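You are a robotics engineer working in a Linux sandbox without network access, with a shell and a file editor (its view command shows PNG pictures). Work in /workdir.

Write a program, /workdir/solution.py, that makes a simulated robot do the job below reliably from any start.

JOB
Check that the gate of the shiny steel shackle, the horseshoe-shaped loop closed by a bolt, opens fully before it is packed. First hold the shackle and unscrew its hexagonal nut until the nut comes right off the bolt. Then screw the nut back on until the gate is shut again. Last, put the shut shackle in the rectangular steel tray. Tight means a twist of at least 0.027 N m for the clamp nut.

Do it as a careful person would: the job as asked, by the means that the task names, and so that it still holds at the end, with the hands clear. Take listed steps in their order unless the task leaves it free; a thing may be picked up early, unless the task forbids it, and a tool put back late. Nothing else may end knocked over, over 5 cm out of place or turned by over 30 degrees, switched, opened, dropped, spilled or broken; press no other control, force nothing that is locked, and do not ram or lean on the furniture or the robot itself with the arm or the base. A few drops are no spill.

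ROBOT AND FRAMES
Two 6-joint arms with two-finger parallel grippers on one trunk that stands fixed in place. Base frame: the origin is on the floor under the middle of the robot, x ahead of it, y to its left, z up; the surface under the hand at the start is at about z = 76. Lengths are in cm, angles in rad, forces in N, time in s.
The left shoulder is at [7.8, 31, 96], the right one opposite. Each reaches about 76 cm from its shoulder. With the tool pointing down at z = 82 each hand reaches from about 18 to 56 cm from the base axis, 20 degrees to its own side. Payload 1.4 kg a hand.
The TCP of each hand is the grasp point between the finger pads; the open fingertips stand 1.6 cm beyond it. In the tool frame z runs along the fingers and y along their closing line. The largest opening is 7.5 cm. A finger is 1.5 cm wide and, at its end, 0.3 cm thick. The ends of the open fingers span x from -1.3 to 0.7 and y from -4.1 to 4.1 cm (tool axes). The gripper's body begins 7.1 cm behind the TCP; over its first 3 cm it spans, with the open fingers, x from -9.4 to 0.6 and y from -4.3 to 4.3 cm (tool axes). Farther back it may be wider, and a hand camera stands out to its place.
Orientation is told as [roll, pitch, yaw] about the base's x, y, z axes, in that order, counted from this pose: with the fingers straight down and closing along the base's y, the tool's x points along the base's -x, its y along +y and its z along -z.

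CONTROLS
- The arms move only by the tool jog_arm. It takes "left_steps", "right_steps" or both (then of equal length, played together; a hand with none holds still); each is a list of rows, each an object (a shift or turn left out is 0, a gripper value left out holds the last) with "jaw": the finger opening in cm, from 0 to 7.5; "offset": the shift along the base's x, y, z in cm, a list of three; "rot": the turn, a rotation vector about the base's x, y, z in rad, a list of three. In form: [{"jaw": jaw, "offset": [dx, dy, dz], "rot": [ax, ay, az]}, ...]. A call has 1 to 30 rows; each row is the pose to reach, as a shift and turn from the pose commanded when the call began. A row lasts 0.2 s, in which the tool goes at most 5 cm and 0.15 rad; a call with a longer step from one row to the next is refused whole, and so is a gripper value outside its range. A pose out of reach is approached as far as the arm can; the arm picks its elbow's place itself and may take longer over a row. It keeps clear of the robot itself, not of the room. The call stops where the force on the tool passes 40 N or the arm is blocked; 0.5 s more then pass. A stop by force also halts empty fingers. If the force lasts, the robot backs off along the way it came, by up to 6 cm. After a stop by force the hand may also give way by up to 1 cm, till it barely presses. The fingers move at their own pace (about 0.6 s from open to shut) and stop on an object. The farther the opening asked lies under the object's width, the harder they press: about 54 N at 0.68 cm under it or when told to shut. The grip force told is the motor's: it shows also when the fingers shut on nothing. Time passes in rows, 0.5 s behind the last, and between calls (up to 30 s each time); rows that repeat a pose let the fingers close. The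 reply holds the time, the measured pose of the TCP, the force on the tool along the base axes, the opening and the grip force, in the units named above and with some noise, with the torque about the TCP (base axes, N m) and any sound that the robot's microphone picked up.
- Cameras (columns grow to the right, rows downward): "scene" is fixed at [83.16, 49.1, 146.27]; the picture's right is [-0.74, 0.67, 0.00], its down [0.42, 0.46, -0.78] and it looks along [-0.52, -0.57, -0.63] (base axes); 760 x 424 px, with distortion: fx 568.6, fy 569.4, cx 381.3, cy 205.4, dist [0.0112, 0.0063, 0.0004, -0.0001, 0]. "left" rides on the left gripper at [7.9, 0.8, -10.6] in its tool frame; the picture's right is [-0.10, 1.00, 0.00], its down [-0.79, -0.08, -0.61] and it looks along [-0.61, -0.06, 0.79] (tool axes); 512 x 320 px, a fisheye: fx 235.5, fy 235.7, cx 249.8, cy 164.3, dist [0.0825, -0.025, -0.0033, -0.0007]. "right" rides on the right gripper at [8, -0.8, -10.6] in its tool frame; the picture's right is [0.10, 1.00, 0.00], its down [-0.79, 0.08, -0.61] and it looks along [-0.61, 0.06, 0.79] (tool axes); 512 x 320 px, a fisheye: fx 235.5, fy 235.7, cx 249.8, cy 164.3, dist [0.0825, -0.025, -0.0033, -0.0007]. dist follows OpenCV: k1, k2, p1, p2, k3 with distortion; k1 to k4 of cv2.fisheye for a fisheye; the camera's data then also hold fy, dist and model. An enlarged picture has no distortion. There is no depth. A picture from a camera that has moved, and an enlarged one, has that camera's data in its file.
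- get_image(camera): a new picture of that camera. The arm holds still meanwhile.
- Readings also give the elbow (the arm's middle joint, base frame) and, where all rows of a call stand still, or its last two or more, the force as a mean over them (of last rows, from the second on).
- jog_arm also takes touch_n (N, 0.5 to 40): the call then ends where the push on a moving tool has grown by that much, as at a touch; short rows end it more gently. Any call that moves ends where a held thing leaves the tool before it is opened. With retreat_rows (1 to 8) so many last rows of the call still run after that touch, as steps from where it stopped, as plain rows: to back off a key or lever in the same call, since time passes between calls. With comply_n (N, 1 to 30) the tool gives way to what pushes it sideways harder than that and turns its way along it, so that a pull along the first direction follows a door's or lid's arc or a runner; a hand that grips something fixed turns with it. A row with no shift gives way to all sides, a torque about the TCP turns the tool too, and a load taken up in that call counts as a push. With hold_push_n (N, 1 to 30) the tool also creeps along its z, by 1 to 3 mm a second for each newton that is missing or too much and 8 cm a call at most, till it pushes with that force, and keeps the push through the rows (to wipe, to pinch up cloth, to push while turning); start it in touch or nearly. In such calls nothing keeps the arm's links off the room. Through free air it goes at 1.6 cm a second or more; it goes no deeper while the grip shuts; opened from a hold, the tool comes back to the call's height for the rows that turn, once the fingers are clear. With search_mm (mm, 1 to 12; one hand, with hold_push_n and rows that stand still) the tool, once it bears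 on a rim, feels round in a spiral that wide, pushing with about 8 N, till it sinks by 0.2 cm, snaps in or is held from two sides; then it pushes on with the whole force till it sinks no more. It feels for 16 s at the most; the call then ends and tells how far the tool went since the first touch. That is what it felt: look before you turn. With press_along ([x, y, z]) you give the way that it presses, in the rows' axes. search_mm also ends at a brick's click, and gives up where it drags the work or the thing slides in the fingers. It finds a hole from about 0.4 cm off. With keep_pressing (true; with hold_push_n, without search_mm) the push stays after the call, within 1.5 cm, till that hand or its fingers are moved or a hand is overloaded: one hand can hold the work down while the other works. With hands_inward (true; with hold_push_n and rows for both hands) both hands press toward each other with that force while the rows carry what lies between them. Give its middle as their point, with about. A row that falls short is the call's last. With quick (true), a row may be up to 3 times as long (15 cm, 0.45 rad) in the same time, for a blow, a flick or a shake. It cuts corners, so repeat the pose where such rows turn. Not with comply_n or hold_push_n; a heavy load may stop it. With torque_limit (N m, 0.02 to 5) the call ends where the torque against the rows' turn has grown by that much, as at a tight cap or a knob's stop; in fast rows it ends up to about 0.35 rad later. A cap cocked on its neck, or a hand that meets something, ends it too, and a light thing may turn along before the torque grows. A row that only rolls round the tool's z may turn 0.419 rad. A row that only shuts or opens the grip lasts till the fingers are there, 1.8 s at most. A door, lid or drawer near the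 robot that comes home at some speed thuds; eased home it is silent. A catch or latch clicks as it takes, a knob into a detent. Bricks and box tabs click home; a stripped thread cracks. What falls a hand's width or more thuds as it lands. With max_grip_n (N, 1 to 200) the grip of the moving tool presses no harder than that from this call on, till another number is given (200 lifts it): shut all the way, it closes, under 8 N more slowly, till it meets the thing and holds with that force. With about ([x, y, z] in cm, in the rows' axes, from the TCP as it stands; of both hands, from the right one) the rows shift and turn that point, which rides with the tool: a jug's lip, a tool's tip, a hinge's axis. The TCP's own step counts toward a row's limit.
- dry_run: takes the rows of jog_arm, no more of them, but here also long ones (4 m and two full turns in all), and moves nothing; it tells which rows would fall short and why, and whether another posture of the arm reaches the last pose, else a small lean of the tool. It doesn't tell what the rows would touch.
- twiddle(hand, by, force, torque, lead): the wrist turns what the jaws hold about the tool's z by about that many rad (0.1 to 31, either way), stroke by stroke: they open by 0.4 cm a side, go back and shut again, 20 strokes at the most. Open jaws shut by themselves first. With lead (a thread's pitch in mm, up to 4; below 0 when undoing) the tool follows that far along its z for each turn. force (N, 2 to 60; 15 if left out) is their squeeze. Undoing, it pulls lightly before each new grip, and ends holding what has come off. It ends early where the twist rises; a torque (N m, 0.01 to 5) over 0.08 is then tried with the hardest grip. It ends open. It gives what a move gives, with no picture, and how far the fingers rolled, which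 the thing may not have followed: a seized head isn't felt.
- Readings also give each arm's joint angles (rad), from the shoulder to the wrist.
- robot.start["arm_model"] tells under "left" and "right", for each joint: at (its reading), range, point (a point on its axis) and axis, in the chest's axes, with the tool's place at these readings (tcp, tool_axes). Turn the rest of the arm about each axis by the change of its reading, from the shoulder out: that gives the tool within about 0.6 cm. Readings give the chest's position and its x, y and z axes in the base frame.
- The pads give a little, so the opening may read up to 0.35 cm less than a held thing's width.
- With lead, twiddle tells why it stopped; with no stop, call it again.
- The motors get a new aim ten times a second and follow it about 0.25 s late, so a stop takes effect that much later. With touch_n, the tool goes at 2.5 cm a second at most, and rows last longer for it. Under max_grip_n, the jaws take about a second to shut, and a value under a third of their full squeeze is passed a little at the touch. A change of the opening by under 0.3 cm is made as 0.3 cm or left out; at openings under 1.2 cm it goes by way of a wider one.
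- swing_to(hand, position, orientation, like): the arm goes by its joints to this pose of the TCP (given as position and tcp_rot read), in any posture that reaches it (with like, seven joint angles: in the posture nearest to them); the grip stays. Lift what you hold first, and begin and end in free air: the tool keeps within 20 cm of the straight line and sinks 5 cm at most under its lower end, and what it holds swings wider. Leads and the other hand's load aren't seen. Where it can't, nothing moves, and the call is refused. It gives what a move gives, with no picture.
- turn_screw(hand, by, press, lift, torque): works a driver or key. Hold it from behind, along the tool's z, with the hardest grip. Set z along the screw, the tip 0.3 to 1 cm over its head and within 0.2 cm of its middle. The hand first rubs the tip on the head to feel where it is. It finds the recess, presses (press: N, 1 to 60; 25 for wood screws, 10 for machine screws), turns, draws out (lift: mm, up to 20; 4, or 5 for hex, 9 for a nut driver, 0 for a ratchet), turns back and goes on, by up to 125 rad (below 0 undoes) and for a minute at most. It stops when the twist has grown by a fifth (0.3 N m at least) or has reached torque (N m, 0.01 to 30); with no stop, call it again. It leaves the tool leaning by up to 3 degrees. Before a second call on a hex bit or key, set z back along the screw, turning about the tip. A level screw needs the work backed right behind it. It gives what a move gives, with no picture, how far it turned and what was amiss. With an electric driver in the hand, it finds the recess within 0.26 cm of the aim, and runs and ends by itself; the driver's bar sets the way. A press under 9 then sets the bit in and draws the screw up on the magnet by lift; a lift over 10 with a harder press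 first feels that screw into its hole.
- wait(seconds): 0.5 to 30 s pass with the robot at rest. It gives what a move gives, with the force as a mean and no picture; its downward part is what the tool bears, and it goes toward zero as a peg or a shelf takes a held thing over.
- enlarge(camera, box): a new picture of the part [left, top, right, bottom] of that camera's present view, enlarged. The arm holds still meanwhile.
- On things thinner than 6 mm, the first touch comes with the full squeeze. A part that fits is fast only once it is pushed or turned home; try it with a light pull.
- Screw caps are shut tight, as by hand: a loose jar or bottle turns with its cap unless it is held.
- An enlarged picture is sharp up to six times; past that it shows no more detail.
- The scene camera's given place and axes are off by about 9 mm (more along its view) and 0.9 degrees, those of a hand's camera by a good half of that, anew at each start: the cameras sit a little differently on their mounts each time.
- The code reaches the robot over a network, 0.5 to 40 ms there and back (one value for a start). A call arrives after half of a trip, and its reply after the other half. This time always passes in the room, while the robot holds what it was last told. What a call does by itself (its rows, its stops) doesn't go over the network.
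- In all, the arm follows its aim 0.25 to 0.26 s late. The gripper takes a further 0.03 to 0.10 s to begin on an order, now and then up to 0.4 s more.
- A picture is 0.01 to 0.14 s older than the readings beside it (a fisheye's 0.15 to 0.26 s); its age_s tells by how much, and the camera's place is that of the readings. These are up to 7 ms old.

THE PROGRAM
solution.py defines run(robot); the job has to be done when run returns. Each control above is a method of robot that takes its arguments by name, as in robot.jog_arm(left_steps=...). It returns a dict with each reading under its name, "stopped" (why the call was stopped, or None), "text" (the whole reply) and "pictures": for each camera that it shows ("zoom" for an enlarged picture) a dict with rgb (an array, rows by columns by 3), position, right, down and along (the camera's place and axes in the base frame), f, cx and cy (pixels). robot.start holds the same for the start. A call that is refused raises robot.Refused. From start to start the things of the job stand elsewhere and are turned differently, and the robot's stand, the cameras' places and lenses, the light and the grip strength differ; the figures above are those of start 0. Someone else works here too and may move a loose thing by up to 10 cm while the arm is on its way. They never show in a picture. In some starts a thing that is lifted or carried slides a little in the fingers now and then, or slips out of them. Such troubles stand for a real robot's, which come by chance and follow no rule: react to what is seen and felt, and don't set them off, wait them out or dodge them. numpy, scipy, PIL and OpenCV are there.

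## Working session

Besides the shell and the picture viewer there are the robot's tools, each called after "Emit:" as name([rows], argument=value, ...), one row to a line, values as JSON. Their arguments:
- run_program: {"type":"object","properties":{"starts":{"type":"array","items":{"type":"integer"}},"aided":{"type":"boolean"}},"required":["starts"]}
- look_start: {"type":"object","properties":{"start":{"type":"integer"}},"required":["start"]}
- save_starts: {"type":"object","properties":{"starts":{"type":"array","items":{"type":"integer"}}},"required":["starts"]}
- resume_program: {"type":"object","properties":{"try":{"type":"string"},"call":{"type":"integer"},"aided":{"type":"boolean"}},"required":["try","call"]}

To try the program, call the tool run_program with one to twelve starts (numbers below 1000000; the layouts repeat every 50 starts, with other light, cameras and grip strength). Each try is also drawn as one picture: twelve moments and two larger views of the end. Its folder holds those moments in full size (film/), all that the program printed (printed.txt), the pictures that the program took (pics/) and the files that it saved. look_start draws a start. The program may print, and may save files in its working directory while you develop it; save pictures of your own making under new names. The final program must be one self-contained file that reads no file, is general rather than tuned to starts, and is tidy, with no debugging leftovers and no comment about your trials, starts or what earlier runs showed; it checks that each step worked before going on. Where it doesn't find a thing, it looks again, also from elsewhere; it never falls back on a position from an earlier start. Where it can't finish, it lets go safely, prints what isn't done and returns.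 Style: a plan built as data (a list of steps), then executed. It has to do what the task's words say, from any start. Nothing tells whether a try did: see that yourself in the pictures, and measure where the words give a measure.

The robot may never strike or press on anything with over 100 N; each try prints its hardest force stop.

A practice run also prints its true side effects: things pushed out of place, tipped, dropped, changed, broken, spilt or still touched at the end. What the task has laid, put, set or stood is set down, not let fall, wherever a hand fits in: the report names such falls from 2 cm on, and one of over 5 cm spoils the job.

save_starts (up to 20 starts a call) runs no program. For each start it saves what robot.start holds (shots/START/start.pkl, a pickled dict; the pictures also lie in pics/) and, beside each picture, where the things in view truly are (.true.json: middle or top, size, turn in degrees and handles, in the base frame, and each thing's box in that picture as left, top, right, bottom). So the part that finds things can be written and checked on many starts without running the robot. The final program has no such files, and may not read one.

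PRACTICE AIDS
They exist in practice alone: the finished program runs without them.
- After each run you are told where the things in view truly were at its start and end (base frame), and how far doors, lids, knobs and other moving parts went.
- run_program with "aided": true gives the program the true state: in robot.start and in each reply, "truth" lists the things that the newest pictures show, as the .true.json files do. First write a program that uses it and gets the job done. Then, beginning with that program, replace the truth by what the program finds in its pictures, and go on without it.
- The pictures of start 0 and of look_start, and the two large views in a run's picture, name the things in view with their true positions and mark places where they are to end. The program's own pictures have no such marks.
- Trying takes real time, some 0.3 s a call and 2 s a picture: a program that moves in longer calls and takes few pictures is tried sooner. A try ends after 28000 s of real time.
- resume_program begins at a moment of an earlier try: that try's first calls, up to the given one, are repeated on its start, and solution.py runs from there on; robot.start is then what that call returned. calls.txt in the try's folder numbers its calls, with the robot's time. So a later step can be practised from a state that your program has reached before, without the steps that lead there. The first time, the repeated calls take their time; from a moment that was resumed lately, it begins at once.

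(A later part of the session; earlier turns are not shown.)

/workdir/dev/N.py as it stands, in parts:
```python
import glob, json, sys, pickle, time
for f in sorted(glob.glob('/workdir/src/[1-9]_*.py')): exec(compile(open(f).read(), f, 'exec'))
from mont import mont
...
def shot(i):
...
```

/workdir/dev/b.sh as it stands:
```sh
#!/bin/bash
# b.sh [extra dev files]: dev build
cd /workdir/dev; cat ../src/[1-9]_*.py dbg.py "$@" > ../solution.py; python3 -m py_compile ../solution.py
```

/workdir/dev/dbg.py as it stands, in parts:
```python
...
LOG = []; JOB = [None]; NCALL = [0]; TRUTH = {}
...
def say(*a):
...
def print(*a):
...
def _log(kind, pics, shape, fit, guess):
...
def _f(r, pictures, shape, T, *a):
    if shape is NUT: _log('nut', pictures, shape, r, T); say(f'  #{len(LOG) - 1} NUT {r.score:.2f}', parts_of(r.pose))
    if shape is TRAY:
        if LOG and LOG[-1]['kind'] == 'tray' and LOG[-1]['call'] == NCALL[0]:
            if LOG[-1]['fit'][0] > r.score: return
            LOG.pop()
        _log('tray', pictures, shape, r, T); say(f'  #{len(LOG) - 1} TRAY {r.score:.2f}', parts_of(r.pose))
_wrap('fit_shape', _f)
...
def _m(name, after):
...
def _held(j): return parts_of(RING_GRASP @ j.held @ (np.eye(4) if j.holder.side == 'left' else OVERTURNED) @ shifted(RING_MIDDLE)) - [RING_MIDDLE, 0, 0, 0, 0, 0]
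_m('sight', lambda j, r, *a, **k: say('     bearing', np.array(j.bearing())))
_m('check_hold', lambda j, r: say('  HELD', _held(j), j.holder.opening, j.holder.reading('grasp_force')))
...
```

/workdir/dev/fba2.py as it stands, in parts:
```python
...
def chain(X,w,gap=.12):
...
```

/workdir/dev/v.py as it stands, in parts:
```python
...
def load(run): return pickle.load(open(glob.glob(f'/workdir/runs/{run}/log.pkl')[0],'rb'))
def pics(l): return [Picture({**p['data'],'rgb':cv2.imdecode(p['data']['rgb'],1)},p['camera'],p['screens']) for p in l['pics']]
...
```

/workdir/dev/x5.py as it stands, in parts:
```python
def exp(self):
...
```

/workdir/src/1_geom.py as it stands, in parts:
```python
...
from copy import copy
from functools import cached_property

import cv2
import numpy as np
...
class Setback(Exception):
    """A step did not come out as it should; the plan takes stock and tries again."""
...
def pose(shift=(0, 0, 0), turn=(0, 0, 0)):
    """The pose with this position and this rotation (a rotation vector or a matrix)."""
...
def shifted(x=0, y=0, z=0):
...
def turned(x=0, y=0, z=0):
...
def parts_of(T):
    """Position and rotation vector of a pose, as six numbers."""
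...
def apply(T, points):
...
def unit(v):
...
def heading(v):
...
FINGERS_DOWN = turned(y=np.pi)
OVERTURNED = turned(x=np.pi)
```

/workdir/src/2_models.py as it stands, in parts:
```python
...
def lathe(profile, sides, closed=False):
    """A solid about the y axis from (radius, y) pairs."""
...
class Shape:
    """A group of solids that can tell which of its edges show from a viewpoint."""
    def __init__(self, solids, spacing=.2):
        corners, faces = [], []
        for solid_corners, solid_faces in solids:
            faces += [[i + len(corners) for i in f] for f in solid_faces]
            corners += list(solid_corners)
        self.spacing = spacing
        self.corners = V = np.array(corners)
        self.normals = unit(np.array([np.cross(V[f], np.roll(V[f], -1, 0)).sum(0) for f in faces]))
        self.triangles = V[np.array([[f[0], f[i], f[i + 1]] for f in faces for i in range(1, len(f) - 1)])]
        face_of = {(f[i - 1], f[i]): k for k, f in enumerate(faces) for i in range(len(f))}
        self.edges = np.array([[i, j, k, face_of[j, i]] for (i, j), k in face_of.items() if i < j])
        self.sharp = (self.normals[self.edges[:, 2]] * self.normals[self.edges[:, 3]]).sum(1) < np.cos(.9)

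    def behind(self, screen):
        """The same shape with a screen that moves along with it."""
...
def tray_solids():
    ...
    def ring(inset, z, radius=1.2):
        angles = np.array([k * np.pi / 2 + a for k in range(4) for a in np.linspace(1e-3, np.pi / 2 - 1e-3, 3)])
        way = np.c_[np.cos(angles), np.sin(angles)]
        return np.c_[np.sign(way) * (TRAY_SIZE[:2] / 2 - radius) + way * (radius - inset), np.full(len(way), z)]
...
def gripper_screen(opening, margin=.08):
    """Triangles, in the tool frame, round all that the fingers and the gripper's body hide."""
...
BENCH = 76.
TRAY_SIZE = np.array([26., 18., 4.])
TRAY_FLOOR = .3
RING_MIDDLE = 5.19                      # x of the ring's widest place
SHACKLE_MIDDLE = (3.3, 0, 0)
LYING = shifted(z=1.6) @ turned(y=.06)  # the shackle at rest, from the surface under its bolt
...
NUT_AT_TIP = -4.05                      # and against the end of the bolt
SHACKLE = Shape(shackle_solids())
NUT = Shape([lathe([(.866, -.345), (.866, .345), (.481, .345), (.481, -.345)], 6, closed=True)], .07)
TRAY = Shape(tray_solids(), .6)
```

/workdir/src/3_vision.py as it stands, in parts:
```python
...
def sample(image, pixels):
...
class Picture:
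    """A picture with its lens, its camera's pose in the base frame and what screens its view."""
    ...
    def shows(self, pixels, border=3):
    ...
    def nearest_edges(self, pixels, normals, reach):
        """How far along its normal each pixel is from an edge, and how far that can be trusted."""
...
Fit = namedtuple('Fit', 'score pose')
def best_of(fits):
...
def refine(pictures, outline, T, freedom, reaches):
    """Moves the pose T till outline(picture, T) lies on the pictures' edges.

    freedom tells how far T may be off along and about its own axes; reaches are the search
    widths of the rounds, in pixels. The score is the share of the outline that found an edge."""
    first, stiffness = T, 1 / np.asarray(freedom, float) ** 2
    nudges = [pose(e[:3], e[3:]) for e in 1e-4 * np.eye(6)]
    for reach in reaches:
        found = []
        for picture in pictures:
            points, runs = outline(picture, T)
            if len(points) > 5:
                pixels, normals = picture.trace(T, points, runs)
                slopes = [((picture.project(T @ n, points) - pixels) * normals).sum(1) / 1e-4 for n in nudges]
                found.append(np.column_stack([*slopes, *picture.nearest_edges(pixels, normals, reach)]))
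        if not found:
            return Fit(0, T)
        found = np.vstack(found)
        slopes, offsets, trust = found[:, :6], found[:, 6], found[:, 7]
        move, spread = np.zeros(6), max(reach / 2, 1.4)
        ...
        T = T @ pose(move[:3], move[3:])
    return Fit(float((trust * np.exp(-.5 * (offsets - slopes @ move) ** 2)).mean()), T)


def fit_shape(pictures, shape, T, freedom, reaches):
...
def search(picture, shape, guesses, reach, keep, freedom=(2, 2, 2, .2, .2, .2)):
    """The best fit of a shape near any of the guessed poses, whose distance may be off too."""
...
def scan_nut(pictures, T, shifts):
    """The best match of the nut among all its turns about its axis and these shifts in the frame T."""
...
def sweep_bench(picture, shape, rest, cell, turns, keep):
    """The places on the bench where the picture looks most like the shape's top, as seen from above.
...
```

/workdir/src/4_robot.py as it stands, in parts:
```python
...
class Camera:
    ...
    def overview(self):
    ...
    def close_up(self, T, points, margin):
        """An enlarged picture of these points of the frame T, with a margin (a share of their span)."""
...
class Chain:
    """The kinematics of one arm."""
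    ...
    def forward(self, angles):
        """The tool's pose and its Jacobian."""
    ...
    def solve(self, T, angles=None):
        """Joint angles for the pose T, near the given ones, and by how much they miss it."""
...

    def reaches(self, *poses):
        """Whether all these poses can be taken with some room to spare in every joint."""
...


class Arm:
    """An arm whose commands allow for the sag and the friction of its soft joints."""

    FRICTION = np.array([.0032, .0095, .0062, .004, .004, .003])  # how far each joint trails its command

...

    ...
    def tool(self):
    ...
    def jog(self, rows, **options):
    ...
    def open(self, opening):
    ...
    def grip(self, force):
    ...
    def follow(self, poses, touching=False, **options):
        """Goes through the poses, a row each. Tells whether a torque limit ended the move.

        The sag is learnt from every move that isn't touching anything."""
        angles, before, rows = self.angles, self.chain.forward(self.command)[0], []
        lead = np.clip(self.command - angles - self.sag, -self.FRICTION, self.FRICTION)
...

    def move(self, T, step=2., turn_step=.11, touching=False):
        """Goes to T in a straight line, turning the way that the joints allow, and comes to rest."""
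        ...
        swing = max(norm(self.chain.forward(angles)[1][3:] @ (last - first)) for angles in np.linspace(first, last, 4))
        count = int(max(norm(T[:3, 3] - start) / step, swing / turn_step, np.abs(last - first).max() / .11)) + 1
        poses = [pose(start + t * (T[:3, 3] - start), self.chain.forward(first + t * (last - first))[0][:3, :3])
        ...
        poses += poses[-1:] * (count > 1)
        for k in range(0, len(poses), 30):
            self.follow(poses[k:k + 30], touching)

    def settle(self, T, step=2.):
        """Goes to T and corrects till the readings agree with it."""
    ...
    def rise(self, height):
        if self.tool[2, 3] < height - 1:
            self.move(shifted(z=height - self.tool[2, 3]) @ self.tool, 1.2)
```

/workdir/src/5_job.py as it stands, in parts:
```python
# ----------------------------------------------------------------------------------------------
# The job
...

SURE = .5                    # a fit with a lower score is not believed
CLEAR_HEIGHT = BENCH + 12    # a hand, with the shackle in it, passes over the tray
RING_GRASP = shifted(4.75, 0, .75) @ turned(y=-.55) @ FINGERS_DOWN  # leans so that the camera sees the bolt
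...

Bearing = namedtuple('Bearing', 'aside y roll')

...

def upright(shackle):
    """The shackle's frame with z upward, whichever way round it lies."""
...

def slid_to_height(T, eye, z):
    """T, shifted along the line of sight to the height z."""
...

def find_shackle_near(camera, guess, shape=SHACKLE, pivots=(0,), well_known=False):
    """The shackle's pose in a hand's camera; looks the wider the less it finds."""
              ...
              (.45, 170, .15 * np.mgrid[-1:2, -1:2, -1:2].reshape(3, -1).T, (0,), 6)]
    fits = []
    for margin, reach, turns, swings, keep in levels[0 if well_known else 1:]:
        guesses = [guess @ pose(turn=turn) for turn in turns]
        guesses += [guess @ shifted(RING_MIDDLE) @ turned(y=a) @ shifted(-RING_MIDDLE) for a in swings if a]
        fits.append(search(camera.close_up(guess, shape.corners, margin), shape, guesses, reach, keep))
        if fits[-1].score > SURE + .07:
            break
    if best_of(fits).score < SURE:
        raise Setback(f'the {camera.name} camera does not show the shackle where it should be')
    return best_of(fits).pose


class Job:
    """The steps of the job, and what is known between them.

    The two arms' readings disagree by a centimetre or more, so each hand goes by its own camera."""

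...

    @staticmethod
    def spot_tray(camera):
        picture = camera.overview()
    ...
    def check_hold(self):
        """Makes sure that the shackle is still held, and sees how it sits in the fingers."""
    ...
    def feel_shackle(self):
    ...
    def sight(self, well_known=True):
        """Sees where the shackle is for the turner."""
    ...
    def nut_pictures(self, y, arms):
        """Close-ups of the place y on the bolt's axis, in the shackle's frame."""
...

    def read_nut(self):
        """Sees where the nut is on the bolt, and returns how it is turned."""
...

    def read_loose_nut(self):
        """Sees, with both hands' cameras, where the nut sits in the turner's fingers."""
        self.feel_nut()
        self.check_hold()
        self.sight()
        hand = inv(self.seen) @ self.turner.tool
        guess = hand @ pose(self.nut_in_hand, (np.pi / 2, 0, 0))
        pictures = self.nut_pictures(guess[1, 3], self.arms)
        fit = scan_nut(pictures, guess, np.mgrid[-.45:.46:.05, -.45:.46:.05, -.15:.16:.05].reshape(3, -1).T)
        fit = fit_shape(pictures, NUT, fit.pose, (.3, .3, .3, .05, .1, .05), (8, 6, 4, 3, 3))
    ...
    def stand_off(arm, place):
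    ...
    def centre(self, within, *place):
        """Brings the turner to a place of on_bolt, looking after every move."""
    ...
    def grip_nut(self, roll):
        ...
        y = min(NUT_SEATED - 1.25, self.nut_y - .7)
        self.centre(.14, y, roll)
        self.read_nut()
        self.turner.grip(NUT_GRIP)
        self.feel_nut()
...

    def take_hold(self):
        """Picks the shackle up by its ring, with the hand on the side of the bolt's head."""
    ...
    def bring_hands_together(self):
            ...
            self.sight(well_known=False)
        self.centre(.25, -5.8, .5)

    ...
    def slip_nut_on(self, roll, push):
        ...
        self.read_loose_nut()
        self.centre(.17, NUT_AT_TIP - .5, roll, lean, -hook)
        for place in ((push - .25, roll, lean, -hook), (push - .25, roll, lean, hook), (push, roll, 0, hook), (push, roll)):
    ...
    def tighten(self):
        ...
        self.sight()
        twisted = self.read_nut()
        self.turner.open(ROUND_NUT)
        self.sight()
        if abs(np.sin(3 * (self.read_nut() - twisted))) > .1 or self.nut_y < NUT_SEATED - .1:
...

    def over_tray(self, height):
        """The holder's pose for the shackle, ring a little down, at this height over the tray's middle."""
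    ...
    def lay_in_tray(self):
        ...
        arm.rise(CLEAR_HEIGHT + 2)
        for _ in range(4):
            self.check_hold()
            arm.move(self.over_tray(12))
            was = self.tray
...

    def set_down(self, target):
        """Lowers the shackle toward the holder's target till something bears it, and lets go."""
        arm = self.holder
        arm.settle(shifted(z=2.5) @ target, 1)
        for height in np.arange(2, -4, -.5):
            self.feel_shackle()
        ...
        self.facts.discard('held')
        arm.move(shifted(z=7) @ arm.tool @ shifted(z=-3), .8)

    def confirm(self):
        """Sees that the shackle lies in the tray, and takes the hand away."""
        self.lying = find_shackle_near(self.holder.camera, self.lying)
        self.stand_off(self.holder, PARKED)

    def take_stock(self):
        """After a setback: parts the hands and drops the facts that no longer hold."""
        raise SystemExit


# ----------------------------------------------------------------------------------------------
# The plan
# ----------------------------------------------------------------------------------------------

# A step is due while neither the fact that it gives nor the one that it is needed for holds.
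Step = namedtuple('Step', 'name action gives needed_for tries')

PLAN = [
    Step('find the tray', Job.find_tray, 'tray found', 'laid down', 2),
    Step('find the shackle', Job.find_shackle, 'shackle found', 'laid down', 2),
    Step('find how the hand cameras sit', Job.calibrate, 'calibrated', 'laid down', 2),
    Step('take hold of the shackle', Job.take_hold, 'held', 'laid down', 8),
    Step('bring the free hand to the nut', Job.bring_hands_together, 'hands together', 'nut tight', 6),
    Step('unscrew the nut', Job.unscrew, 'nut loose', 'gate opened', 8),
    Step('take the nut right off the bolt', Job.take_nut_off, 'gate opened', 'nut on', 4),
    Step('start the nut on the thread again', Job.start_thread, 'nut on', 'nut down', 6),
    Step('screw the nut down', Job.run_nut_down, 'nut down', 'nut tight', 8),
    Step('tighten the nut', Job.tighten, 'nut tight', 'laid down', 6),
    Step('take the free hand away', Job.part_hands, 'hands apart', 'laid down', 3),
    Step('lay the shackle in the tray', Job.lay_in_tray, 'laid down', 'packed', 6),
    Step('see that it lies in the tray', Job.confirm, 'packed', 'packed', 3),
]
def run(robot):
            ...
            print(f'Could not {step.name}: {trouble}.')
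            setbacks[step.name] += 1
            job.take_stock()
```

View /workdir/pics/m.png

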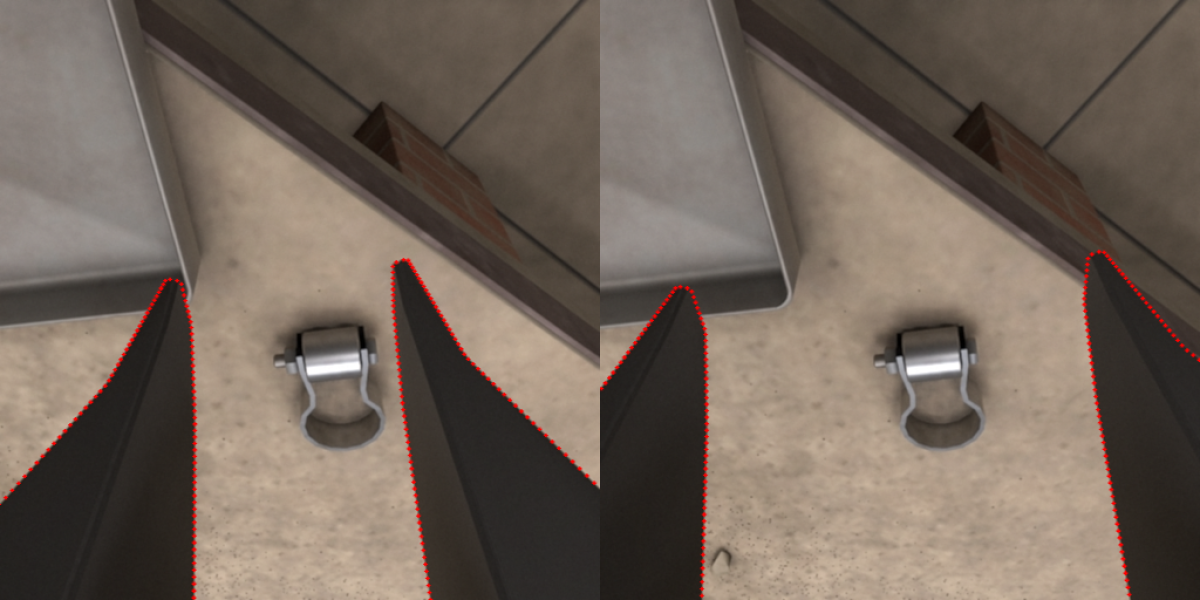

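```bash
cd /workdir/dev && nproc && cat > t11.py <<'E'
from v import *
import N
from multiprocessing import Pool
cv2.setNumThreads(1)
cases=[]
for r in ('026_start0','026_start2','026_start4','026_start5','026_start7','026_start6','026_start10'):
    L=load(r); ny=-2.62; c=[]
    for i,l in enumerate(L):
        if l['kind']=='nut' and l['fit'][0]>.3: ny=l['fit'][1][1,3]-.07
        if l['kind']=='shackle' and l['who'].startswith('unscrew'): c.append((r,i,l,ny))
    cases+=c[::max(1,len(c)//8)]
ne0=Picture.nearest_edges
def ne1(self, pixels, normals, reach):
    steps = np.arange(-reach - 2, reach + 3)
    lines = pixels[:, None] + steps[:, None] * normals[:, None]
    aside = normals[:, None, ::-1] * [-2, 2]
    colours = sum(sample(self.smooth, lines + k * aside) for k in (-1, 0, 1)) / 3
    colours = colours + 100*np.log(colours+15)*.8 - .3*colours
    change = (colours[:, 2:] - colours[:, :-2]) / 2
    strength = np.sqrt(change.mean(2) ** 2 + 4 * change.var(2))
    before, here, after, steps = strength[:, :-2], strength[:, 1:-1], strength[:, 2:], steps[2:-2]
    merit = ((here >= before) & (here > after)) * here / (here + 6) * np.exp(-(steps / reach) ** 2)
    best = np.arange(len(pixels)), merit.argmax(1)
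    a, b, c = before[best], here[best], after[best]
    offsets = steps[best[1]] + np.clip(.5 * (a - c) / np.minimum(a - 2 * b + c, -1e-6), -.5, .5)
    return offsets, (merit[best] > 0) * b * b / (b * b + 9) * self.shows(pixels)
def one(a):
    k,(cham,nut,gam,fr)=a; r,i,l,ny=cases[k]; rng=np.random.default_rng(k)
    Picture.nearest_edges=ne1 if gam else ne0
    S=SHACKLE.behind(apply(RING_GRASP,gripper_screen(5.6)))
    if cham: S.sharp=(S.normals[S.edges[:,2]]*S.normals[S.edges[:,3]]).sum(1)<np.cos(.72)
    if nut: S=S.behind(Shape([lathe([(.85,ny-.35),(.85,ny+.35)],12)]).triangles)
    p=pics(l)[0]; T=l['fit'][1]; out=[]
    for n in range(6):
        g=l['guess']@pose(rng.normal(size=3)*.15,rng.normal(size=3)*.002)
        f=search(p,S,[g],50,2,(2,2,2,fr,fr,fr)); out.append(np.r_[f.score,apply(inv(T)@f.pose,(0,-3,0))-(0,-3,0)])
    # false score: wrong pose
    fs=[search(p,S,[T@shifted(5.2)@turned(y=a)@shifted(-5.2)],50,2,(2,2,2,fr,fr,fr)).score for a in (-.6,.6)]
    return np.array(out),max(fs)
if __name__=='__main__':
  print(len(cases))
  with Pool() as P:
    for cfg in [(0,0,0,.2),(1,0,0,.2),(0,1,0,.2),(1,1,0,.2),(0,1,1,.2),(1,1,1,.2),(1,1,1,.003)]:
        R=P.map(one,[(k,cfg) for k in range(len(cases))]); O=np.array([r[0] for r in R]); F=np.array([r[1] for r in R])
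        sp=norm(O[...,1:]-np.median(O[...,1:],1,keepdims=True),axis=2)
        print(cfg,'score min/mean',O[...,0].min().round(2),O[...,0].mean().round(2),'spread mean/max',sp.mean().round(3),sp.max().round(2),'n>.1',(sp>.1).sum(),'bias',np.median(O[...,1:],(0,1)),'false',F.mean().round(2),F.max().round(2),flush=True)
E
OMP_NUM_THREADS=1 OPENBLAS_NUM_THREADS=1 timeout 560 python3 t11.py
```

```text
2
46
(0, 0, 0, 0.2) score min/mean 0.37 0.61 spread mean/max 0.025 1.93 n>.1 5 bias [-0. -0.  0.] false 0.17 0.26
(1, 0, 0, 0.2) score min/mean 0.53 0.59 spread mean/max 0.0 0.0 n>.1 0 bias [-0.019 -0.033  0.013] false 0.15 0.2
(0, 1, 0, 0.2) score min/mean 0.39 0.67 spread mean/max 0.023 1.89 n>.1 5 bias [ 0.  0. -0.] false 0.18 0.28
(1, 1, 0, 0.2) score min/mean 0.58 0.64 spread mean/max 0.0 0.0 n>.1 0 bias [-0.017 -0.03   0.011] false 0.16 0.22
(0, 1, 1, 0.2) score min/mean 0.4 0.74 spread mean/max 0.017 1.26 n>.1 7 bias [-0.001  0.006 -0.   ] false 0.26 0.33
(1, 1, 1, 0.2) score min/mean 0.37 0.71 spread mean/max 0.017 0.91 n>.1 12 bias [-0.023 -0.035  0.013] false 0.22 0.33
(1, 1, 1, 0.003) score min/mean 0.34 0.65 spread mean/max 0.042 0.59 n>.1 19 bias [-0.011 -0.009  0.009] false 0.21 0.3
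```

```bash
cd /workdir && python3 - <<'E'
def sub(p, old, new):
    s=open(p).read(); assert s.count(old)==1,(p,old,s.count(old)); open(p,'w').write(s.replace(old,new))
def between(p,a,b,new):
    s=open(p).read(); i=s.index(a); j=s.index(b,i) if b else len(s); open(p,'w').write(s[:i]+new+s[j:])
M,V,R,J='src/2_models.py','src/3_vision.py','src/4_robot.py','src/5_job.py'
sub(M,"np.cos(.9)","np.cos(.72)")
sub(M,"np.pi / 2 - 1e-3, 3)","np.pi / 2 - 1e-3, 4)")
sub(V,"        found = []\n","        found, in_view = [], 0\n")
sub(V,"""*picture.nearest_edges(pixels, normals, reach)]))
""","""*picture.nearest_edges(pixels, normals, reach)]))
                in_view += picture.shows(pixels).sum()
""")
sub(V,"    return Fit(float((trust * np.exp(-.5 * (offsets - slopes @ move) ** 2)).mean()), T)","    return Fit((trust * np.exp(-.5 * (offsets - slopes @ move) ** 2)).sum() / max(in_view, .7 * len(found)), T)")
between(R,"    def reaches(self","class Arm:",'''    def outward(self, T, distance):
        """The pose T, shifted level and straight away from the shoulder."""
        return pose(distance * unit((T[:3, 3] - self.shoulder) * [1, 1, 0])) @ T

    def reaches(self, T):
        """Whether the pose can be taken with some reach to spare."""
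        return self.solve(self.outward(T, 1.2))[1] < .05

    def within_reach(self, T):
        """The pose T, drawn toward the shoulder as far as needed."""
        return next(filter(self.reaches, (self.outward(T, -distance) for distance in range(16))), T)


''')
sub(R,"[.0032, .0095, .0062, .004, .004, .003]","[.0034, .011, .005, .005, .0055, .0048]")
between(R,"        angles, before, rows = self.angles","    def move(self",'''        angles, before, aims = self.angles, self.chain.forward(self.command)[0], []
        lead = np.clip(self.command - angles - self.sag, -self.FRICTION, self.FRICTION)
        for T in poses:
            last, angles = angles, self.chain.solve(T, angles)[0]
            if not aims or norm(angles - last) > 1e-5:
                lead = self.FRICTION * np.tanh((angles - last) / .0015)
            aim = self.chain.forward(angles + self.sag + lead)[0]
            aims.append(np.r_[(aim - before)[:3, 3], parts_of(aim @ inv(before))[3:]])
        if norm(aims[0][3:]) > .1:
            aims.insert(0, aims[0] / 2)
        stopped = self.jog([dict(offset=aim[:3].tolist(), rot=aim[3:].tolist()) for aim in aims], **options)
        self.command = self.angles + self.sag if stopped else angles + self.sag + lead
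        if stopped and 'torque' not in stopped:
            raise Setback(f'the {self.side} arm was {stopped}')
        if not stopped and not touching:
            self.sag += .6 * np.clip(angles - self.angles, -.02, .02)
        return bool(stopped)

''')
sub(R,"""        for k in range(0, len(poses), 30):
            self.follow(poses[k:k + 30], touching)""","""        for k in range(0, len(poses), 29):
            self.follow(poses[k:k + 29], touching)""")
sub(R,"""        for _ in range(4):
            miss = parts_of(inv(T) @ self.tool)
            if norm(miss[:3]) < .07 and""","""        for attempt in range(4):
            miss = parts_of(inv(T) @ self.tool)
            if norm(miss[:3]) < .08 + .04 * attempt and""")
sub(R,"self.move(shifted(z=height - self.tool[2, 3]) @ self.tool, 1.2)","self.move(self.chain.within_reach(shifted(z=height - self.tool[2, 3]) @ self.tool), 1.2)")
sub(R,"step=2., turn_step=.11,","step=2., turn_step=.12,")
sub(R,"np.abs(last - first).max() / .11","np.abs(last - first).max() / .12")
E
cat > dev/ed.py <<'E'
def sub(p, old, new):
    s=open(p).read(); assert s.count(old)==1,(p,old,s.count(old)); open(p,'w').write(s.replace(old,new))
def between(p,a,b,new):
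    s=open(p).read(); i=s.index(a); j=s.index(b,i) if b else len(s); open(p,'w').write(s[:i]+new+s[j:])
G,M,V,R,J=('/workdir/src/'+f for f in ('1_geom.py','2_models.py','3_vision.py','4_robot.py','5_job.py'))
D='/workdir/dev/dbg.py'
E
cd dev; grep -B3 -A3 "TURNED" ../runs/026_start7/printed.txt | head; cat > t12.py <<'E'
from N import *
st,_=shot(0); CL,CR=Chain(st,'left'),Chain(st,'right')
def marg(C,T):
    a,m=C.solve(T); return -m if m>.05 else np.abs(a-C.limits.T).min()
for y in (16,12,8,4,0,-4):
    row=''
    for x in (44,47,50,53,56,59):
        spot=np.array([x,y,87.]); way=(spot-CR.shoulder)[:2]
        turn=(heading(spot-CL.shoulder)+heading(way)-np.pi/2)/2
        S=pose(spot)@turned(z=turn)@turned(x=-.6)@turned(y=-.1)
        ax=S[:3,1]; dn=unit(ax*ax[2]-[0,0,1])
        ob=lambda yy,r: pose(apply(S,(0,yy,0)),np.column_stack([dn,np.cross(ax,dn),ax]))@turned(z=r)
        row+=f' | {marg(CL,S@RING_GRASP):5.2f} {min(marg(CR,ob(yy,r)) for yy in (-3.5,-7) for r in (-1,2.14)):5.2f} {marg(CR,ob(-16,.5)):5.2f}'
    print(y,row)
E
python3 t12.py
```

```text
[87 74.2]   #20 unscrew/turn_nut/grip_nut/centre/sight 50 0.61 d [ 0.013  0.002 -0.012  0.002  0.001  0.002]
[87 74.2]      bearing [ 0.072 -3.911  2.141]
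[88 74.2]   #21 NUT 0.42 [ 0.005 -2.623  0.004 -0.    -0.018  0.001]
[90 82.0] TURNED False -2.698 1.58 5.61
Could not unscrew the nut: row 1 steps farther than a row can; nothing moved.
real 88 cpu 7
16  |  0.82  0.11  1.05 |  0.82  0.13  1.16 |  0.81  0.15  1.20 |  0.80  0.16  1.17 |  0.73  0.18  1.15 | -1.10  0.19  1.13
12  |  0.84  0.10  0.92 |  0.83  0.12  1.02 |  0.82  0.14  1.13 |  0.81  0.16  1.18 |  0.61  0.17  1.16 | -1.90  0.19  1.14
8  |  0.85  0.09  0.80 |  0.84  0.11  0.90 |  0.83  0.13  1.01 |  0.82  0.15  1.12 | -0.12  0.17  1.16 | -2.93  0.19  1.14
4  |  0.86  0.09  0.71 |  0.85  0.11  0.80 |  0.84  0.13  0.90 |  0.63  0.15  1.01 | -1.72  0.17  1.14 | -3.43  0.19  1.14
0  |  0.87  0.09  0.63 |  0.86  0.12  0.72 |  0.77  0.14  0.82 | -0.74  0.16  0.92 | -3.29  0.17  1.04 | -4.86  0.19  1.13
-4  |  0.87  0.11  0.56 |  0.83  0.13  0.65 | -0.13  0.15  0.74 | -2.70  0.17  0.85 | -4.31  0.18  0.97 | -6.37  0.20  1.09
```

```bash
cd /workdir/dev && python3 - <<'E'
from ed import *
between(J,"SURE = .5 ","Bearing =",'''SURE = .5                    # a fit with this score needs no second look
LIKELY = .38                 # one with a lower score is not believed
CLEAR_HEIGHT = BENCH + 12    # a hand, with the shackle in it, passes over the tray
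LEANS = (.55, .65, .75, .85)  # a hand that leans back sees the bolt; the more, the farther it reaches
RING_WIDTHS = (4.8, 6.3)     # openings that tell what is held
NUT_WIDTHS = (1.25, 1.9)
FULL_GRIP, NUT_GRIP = 200, 30
WIDE_OPEN, ROUND_NUT = 7.5, 2.7
SEAT_TORQUE = .08            # N m, three times what counts as tight
CAMERA_RADIUS = 2.3
PARKED = (33, 38, 0)         # x, y and heading for the left hand; mirrored for the right
LOOKOUTS = [(36, 15, 0), (40, 22, -.7), (28, 16, -.9), (40, 30, .4)]

''')
between(J,"def upright(","def slid_to_height",'''def ring_grasp(lean):
    """The tool's pose across the ring, in the frame of an upright shackle."""
    return shifted(4.75, 0, .75) @ turned(y=-lean) @ FINGERS_DOWN


def upright(shackle):
    """The shackle's frame with z upward, whichever way round it lies."""
    return shackle if shackle[2, 2] > 0 else shackle @ OVERTURNED


def inside_by(tray, points):
    """How far each point is within the tray's walls, seen from above."""
    return (TRAY_SIZE[:2] / 2 - np.abs(apply(inv(tray), points)[..., :2])).min(-1)


''')
between(J,"    fits = []\n    for margin","class Job",'''    fits = []
    for margin, reach, turns, swings, keep in levels[0 if well_known else 1:]:
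        guesses = [guess @ pose(turn=turn) for turn in turns]
        guesses += [guess @ shifted(RING_MIDDLE) @ turned(y=a) @ shifted(-RING_MIDDLE) for a in swings if a]
        picture = camera.close_up(guess, shape.corners, margin)
        fits.append(search(picture, shape, guesses, reach, keep))
        if either_way:
            fits.append(search(picture, shape, [fits[-1].pose @ OVERTURNED], 10, 1))
        if best_of(fits).score > SURE:
            break
    if best_of(fits).score < LIKELY:
        raise Setback(f'the {camera.name} camera does not show the shackle where it should be')
    return best_of(fits).pose


''')
sub(J,"pivots=(0,), well_known=False):","pivots=(0,), well_known=False, either_way=False):")
between(J,"    @staticmethod\n    def spot_tray","    @staticmethod\n    def spot_shackle",'''    def spot_tray(self, camera):
        picture = camera.overview()
        if 'held' in self.facts:
            picture.screens.append(apply(self.holder.tool @ self.held, SHACKLE.triangles))
        guesses = [place.pose for place in sweep_bench(picture, TRAY, np.eye(4), .35, np.arange(60) * np.pi / 60, 5)]
        guesses += [] if self.tray is None else [self.tray]
        tilt, reaches = (.08, (20, 14, 10, 8, 6, 4, 3, 2, 2)) if camera.arm else (.02, (10, 8, 6, 4, 3, 2, 2))
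        fit = best_of(fit_shape([picture], TRAY, guess, (3, 3, 1.5, tilt, tilt, .1), reaches) for guess in guesses)
        if fit.score < SURE:
            return None
        return fit.pose if camera.arm else slid_to_height(fit.pose, picture.camera[:3, 3], BENCH)

''')
between(J,"    def read_nut(self)","    def read_loose_nut",'''    def read_nut(self, within=.3):
        """Sees where the nut is on the bolt, and returns how it is turned."""
        self.check_hold()
        for arm in (self.holder, self.turner):
            if arm is self.turner:
                self.sight()
            pictures = self.nut_pictures(self.nut_y, [arm])
            fit = scan_nut(pictures, shifted(y=self.nut_y), np.outer(np.arange(-within, within, .01), (0, 1, 0)))
            fit = fit_shape(pictures, NUT, fit.pose, (.01, .1, .01, .003, .2, .003), (5, 4, 3))
            if fit.score > .3:
                self.nut_y = fit.pose[1, 3]
                return parts_of(fit.pose)[4]
        raise Setback('the nut does not show on the bolt')

''')
sub(J,"""        self.centre(.14, y, roll)
        self.read_nut()
""","""        self.centre(.18, y, roll)
        self.read_nut()
""")
sub(J,"self.centre(.17, NUT_AT_TIP","self.centre(.18, NUT_AT_TIP")
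sub(J,"self.centre(.25, -5.8, .5)","self.centre(.3, -5.8, .5)")
between(J,"    def take_hold(self)","        self.check_hold()\n        holder.settle",'''    def grasp(self):
        """The holder's pose across the ring of the lying shackle, leaning no more than it must."""
        grasps = [upright(self.lying) @ ring_grasp(lean) for lean in LEANS]
        return next(filter(self.holder.chain.reaches, grasps), grasps[-1])

    def take_hold(self):
        """Picks the shackle up by its ring, with the hand on the side of the bolt's head."""
        self.holder, self.turner = self.arms if self.lying[2, 2] > 0 else self.arms[::-1]
        arm = self.holder
        arm.move(arm.chain.within_reach(shifted(z=3) @ self.grasp() @ shifted(z=-10)), 3)
        self.lying = find_shackle_near(arm.camera, self.lying, either_way=True)
        for back in (6, 3, 1.2, 0, 0, 0, 0, 0):
            arm.settle(self.grasp() @ shifted(z=-back), 1.5 if back > 2 else .6)
            was, self.lying = self.lying, find_shackle_near(arm.camera, self.lying, well_known=True)
            if norm(apply(self.lying, SHACKLE.corners) - apply(was, SHACKLE.corners), axis=1).max() > 1.5:
                raise Setback('the shackle has been moved')
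            if norm((self.grasp() - arm.tool)[:3, 3]) < .28:
                break
        else:
            raise Setback('the hand does not come to rest round the ring')
        self.held = inv(arm.tool) @ self.lying
        if self.free_spot is None:
            self.free_spot = self.lying[:3, 3]
        arm.grip(FULL_GRIP)
        self.feel_shackle()
        self.facts.add('held')
        arm.rise(CLEAR_HEIGHT)
        self.check_hold()

    def bring_hands_together(self):
        """Holds the shackle low over the bench, the nut tilted up toward the turner, which comes to it."""
        holder, turner = self.holder, self.turner
        x, y, _ = self.free_spot
        y -= max(x - 52, 0) * np.tan(heading(self.free_spot - turner.chain.shoulder))
        spot = np.array([np.clip(x, 48, 52), holder.sign * np.clip(holder.sign * y, 2, 13), BENCH + 11])
        turn = (sum(heading(spot - arm.chain.shoulder) for arm in self.arms) - holder.sign * np.pi / 2) / 2
        tool = turned(z=turn) @ turned(x=-.6 * holder.sign) @ ring_grasp(.65)
        self.facts.discard('hands apart')
''')
sub(J,"""        self.check_hold()
        self.seen = self.between @ holder.tool @ self.held
""","""        self.check_hold()
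        self.seen, self.between = holder.tool @ self.held, np.eye(4)
""")
sub(J,"""        self.sight()
        twisted = self.read_nut()
        self.turner.open(ROUND_NUT)
        self.sight()
        if abs(np.sin(3 * (self.read_nut() - twisted))) > .1 or""","""        twisted = self.read_nut()
        self.turner.open(ROUND_NUT)
        if abs(np.sin(3 * (self.read_nut() - twisted))) > .2 or""")
between(J,"    def over_tray(self","    def set_down",'''    def resting(self, place, lean):
        """The holder's pose that sets the shackle down on the middle of a level frame, with this lean."""
        tool = turned(y=-lean) @ FINGERS_DOWN
        corners = apply(tool @ self.held, SHACKLE.corners)
        low, high = corners.min(0), corners.max(0)
        return place @ shifted(*-(low + high)[:2] / 2, -low[2]) @ tool

    def place_in_tray(self):
        """The holder's pose that lays the shackle flattest and nearest to the middle of the tray."""
        arm, choices = self.holder, []
        turn = heading(-apply(inv(self.tray), arm.chain.shoulder))
        for x, y, lean in product(range(-6, 7, 2), range(-4, 5), np.arange(0, .91, .05)):
            tool = self.resting(self.tray @ pose((x, y, TRAY_FLOOR), (0, 0, turn)), lean)
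            room = inside_by(self.tray, apply(tool @ self.held, SHACKLE.corners)).min()
            pitch = abs((inv(self.tray) @ tool @ self.held)[2, 0] - LYING[2, 0])
            camera = apply(tool, arm.camera.mount[:3, 3])
            over_wall = abs(inside_by(self.tray, camera)) < CAMERA_RADIUS + 1
            if room > 1.5 and apply(inv(self.tray), camera)[2] > CAMERA_RADIUS + (TRAY_SIZE[2] if over_wall else 1):
                choices.append((15 * pitch - min(room, 4) + .1 * np.hypot(x, y), tool))
        for _, tool in sorted(choices, key=lambda choice: choice[0]):
            if arm.chain.reaches(shifted(z=4) @ tool):
                return tool
        raise Setback('the tray is out of reach')

    def lay_in_tray(self):
        arm = self.holder
        arm.rise(CLEAR_HEIGHT + 2)
        self.check_hold()
        for height, leeway in ((14, 12), (6.5, 2)):
            arm.move(arm.chain.within_reach(shifted(z=height) @ self.place_in_tray()))
            self.check_hold()
            was, self.tray = self.tray, self.tray_below()
            if norm((self.tray - was)[:2, 3]) > leeway:
                raise Setback('the tray has been moved')
        self.set_down(self.place_in_tray())

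    def tray_below(self):
        for camera in (self.holder.camera, self.scene):
            if (tray := self.spot_tray(camera)) is not None:
                return tray
        self.facts.discard('tray found')
        raise Setback('the tray does not show')

''')
sub(J,"        arm.settle(shifted(z=2.5) @ target, 1)\n","        for height in (5, 2.5):\n            arm.settle(shifted(z=height) @ target, 1)\n")
sub(J,"arm.move(shifted(z=7) @ arm.tool @ shifted(z=-3), .8)","arm.move(arm.chain.within_reach(shifted(z=10) @ arm.tool @ shifted(z=-4)), .8)")
between(J,"    def confirm(self)","# -------------",'''    def confirm(self):
        """Sees that the shackle lies in the tray, and takes the hand away."""
        self.facts.discard('laid down')
        self.lying = find_shackle_near(self.holder.camera, self.lying)
        if inside_by(self.tray_below(), apply(self.lying, SHACKLE_MIDDLE)) < 2:
            raise Setback('the shackle is not within the walls')
        self.facts |= {'laid down', 'packed'}
        self.stand_off(self.holder, PARKED)

    def take_stock(self):
        """After a setback: parts the hands and drops the facts that no longer hold."""
        holder, turner = self.holder, self.turner
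        if not RING_WIDTHS[0] < holder.opening < RING_WIDTHS[1]:
            self.facts.discard('held')
        if self.nut_in_hand is not None and not NUT_WIDTHS[0] < turner.opening < NUT_WIDTHS[1]:
            raise SystemExit
        if 'hands together' in self.facts:
            if self.nut_in_hand is None:
                if 'held' not in self.facts and NUT_WIDTHS[0] < turner.opening < NUT_WIDTHS[1]:
                    raise SystemExit
                turner.open(ROUND_NUT)
            turner.move(turner.tool @ shifted(z=-7), .6, touching=True)
            self.facts.discard('hands together')
        if 'held' not in self.facts:
            self.facts -= {'shackle found', 'tray found'}
            holder.open(WIDE_OPEN)
            for arm in (turner, holder):
                self.stand_off(arm, PARKED)


''')
sub(J,"""            setbacks[step.name] += 1
""","""            setbacks[step.name] += 1
            if setbacks[step.name] >= min(3, step.tries):
                return
""")
sub(G,"from functools import cached_property\n","from functools import cached_property\nfrom itertools import product\n")
sub(D,"RING_GRASP","ring_grasp(.55)")
sub(D,"        _log('tray', pictures, shape, r, T); say(f'  #{len(LOG) - 1} TRAY {r.score:.2f}', parts_of(r.pose))","        _log('tray', pictures, shape, r, T)")
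sub(D,"_m('sight',","_m('spot_tray', lambda j, r, c: say(f'  #{len(LOG) - 1} TRAY {c.name} {LOG[-1][\"fit\"][0]:.2f}', r if r is None else parts_of(r)))\n_m('sight',")
E
./b.sh; cat > t13.py <<'E'
from N import *
for i in (3,9,10,16):
  for extra in (0,5,8):
   for lean in (.55,.75):
    st,t=shot(i)
    class R: start=st
    j=Job(R); j.tray=j.holder.chain.outward(shifted(*t['steel tray']['centre'][:2],76)@turned(z=np.radians(t['steel tray']['yaw'])),extra); j.held=inv(ring_grasp(lean))
    t0=time.time()
    try: T=j.place_in_tray(); print(i,extra,lean,apply(inv(j.tray)@T@j.held,SHACKLE_MIDDLE),'lean',np.arccos(-T[2,2]).round(2),round(time.time()-t0,1))
    except Setback as e: print(i,extra,lean,e,round(time.time()-t0,1))
E
python3 t13.py
```

```text
3 0 0.55 [-2.414  0.111  2.061] lean 0.6 0.5
3 0 0.75 [-2.432  0.068  2.13 ] lean 0.6 0.1
3 5 0.55 [-4.432 -1.932  2.389] lean 0.7 3.2
3 5 0.75 [-2.404 -1.863  1.898] lean 0.75 0.4
3 8 0.55 [-6.446 -1.967  2.712] lean 0.8 4.2
3 8 0.75 [-4.424 -1.914  2.22 ] lean 0.85 1.3
9 0 0.55 [ 3.948 -0.426  1.731] lean 0.5 0.3
9 0 0.75 [-2.052 -0.426  1.731] lean 0.7 0.1
9 5 0.55 [ 3.975 -0.432  2.22 ] lean 0.65 2.0
9 5 0.75 [ 5.948 -0.426  1.731] lean 0.7 1.1
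9 8 0.55 [ 5.994 -0.437  2.389] lean 0.7 5.9
9 8 0.75 [ 5.948 -0.426  1.731] lean 0.7 1.1
10 0 0.55 [ 0.427 -0.042  1.731] lean 0.5 0.1
10 0 0.75 [0.437 0.003 2.13 ] lean 0.6 0.1
10 5 0.55 [ 0.433 -0.016  2.22 ] lean 0.65 0.9
10 5 0.75 [0.427 1.958 1.731] lean 0.7 0.2
10 8 0.55 [6.437 1.003 2.389] lean 0.7 2.9
10 8 0.75 [0.427 1.958 1.731] lean 0.7 0.2
16 0 0.55 [ 0.385 -0.19   1.731] lean 0.5 0.1
16 0 0.75 [ 0.41  -0.151  2.13 ] lean 0.6 0.1
16 5 0.55 [ 0.385 -0.19   1.731] lean 0.5 0.1
16 5 0.75 [ 0.41  -0.151  2.13 ] lean 0.6 0.1
16 8 0.55 [ 0.385 -0.19   1.731] lean 0.5 0.1
16 8 0.75 [ 0.41  -0.151  2.13 ] lean 0.6 0.1
```

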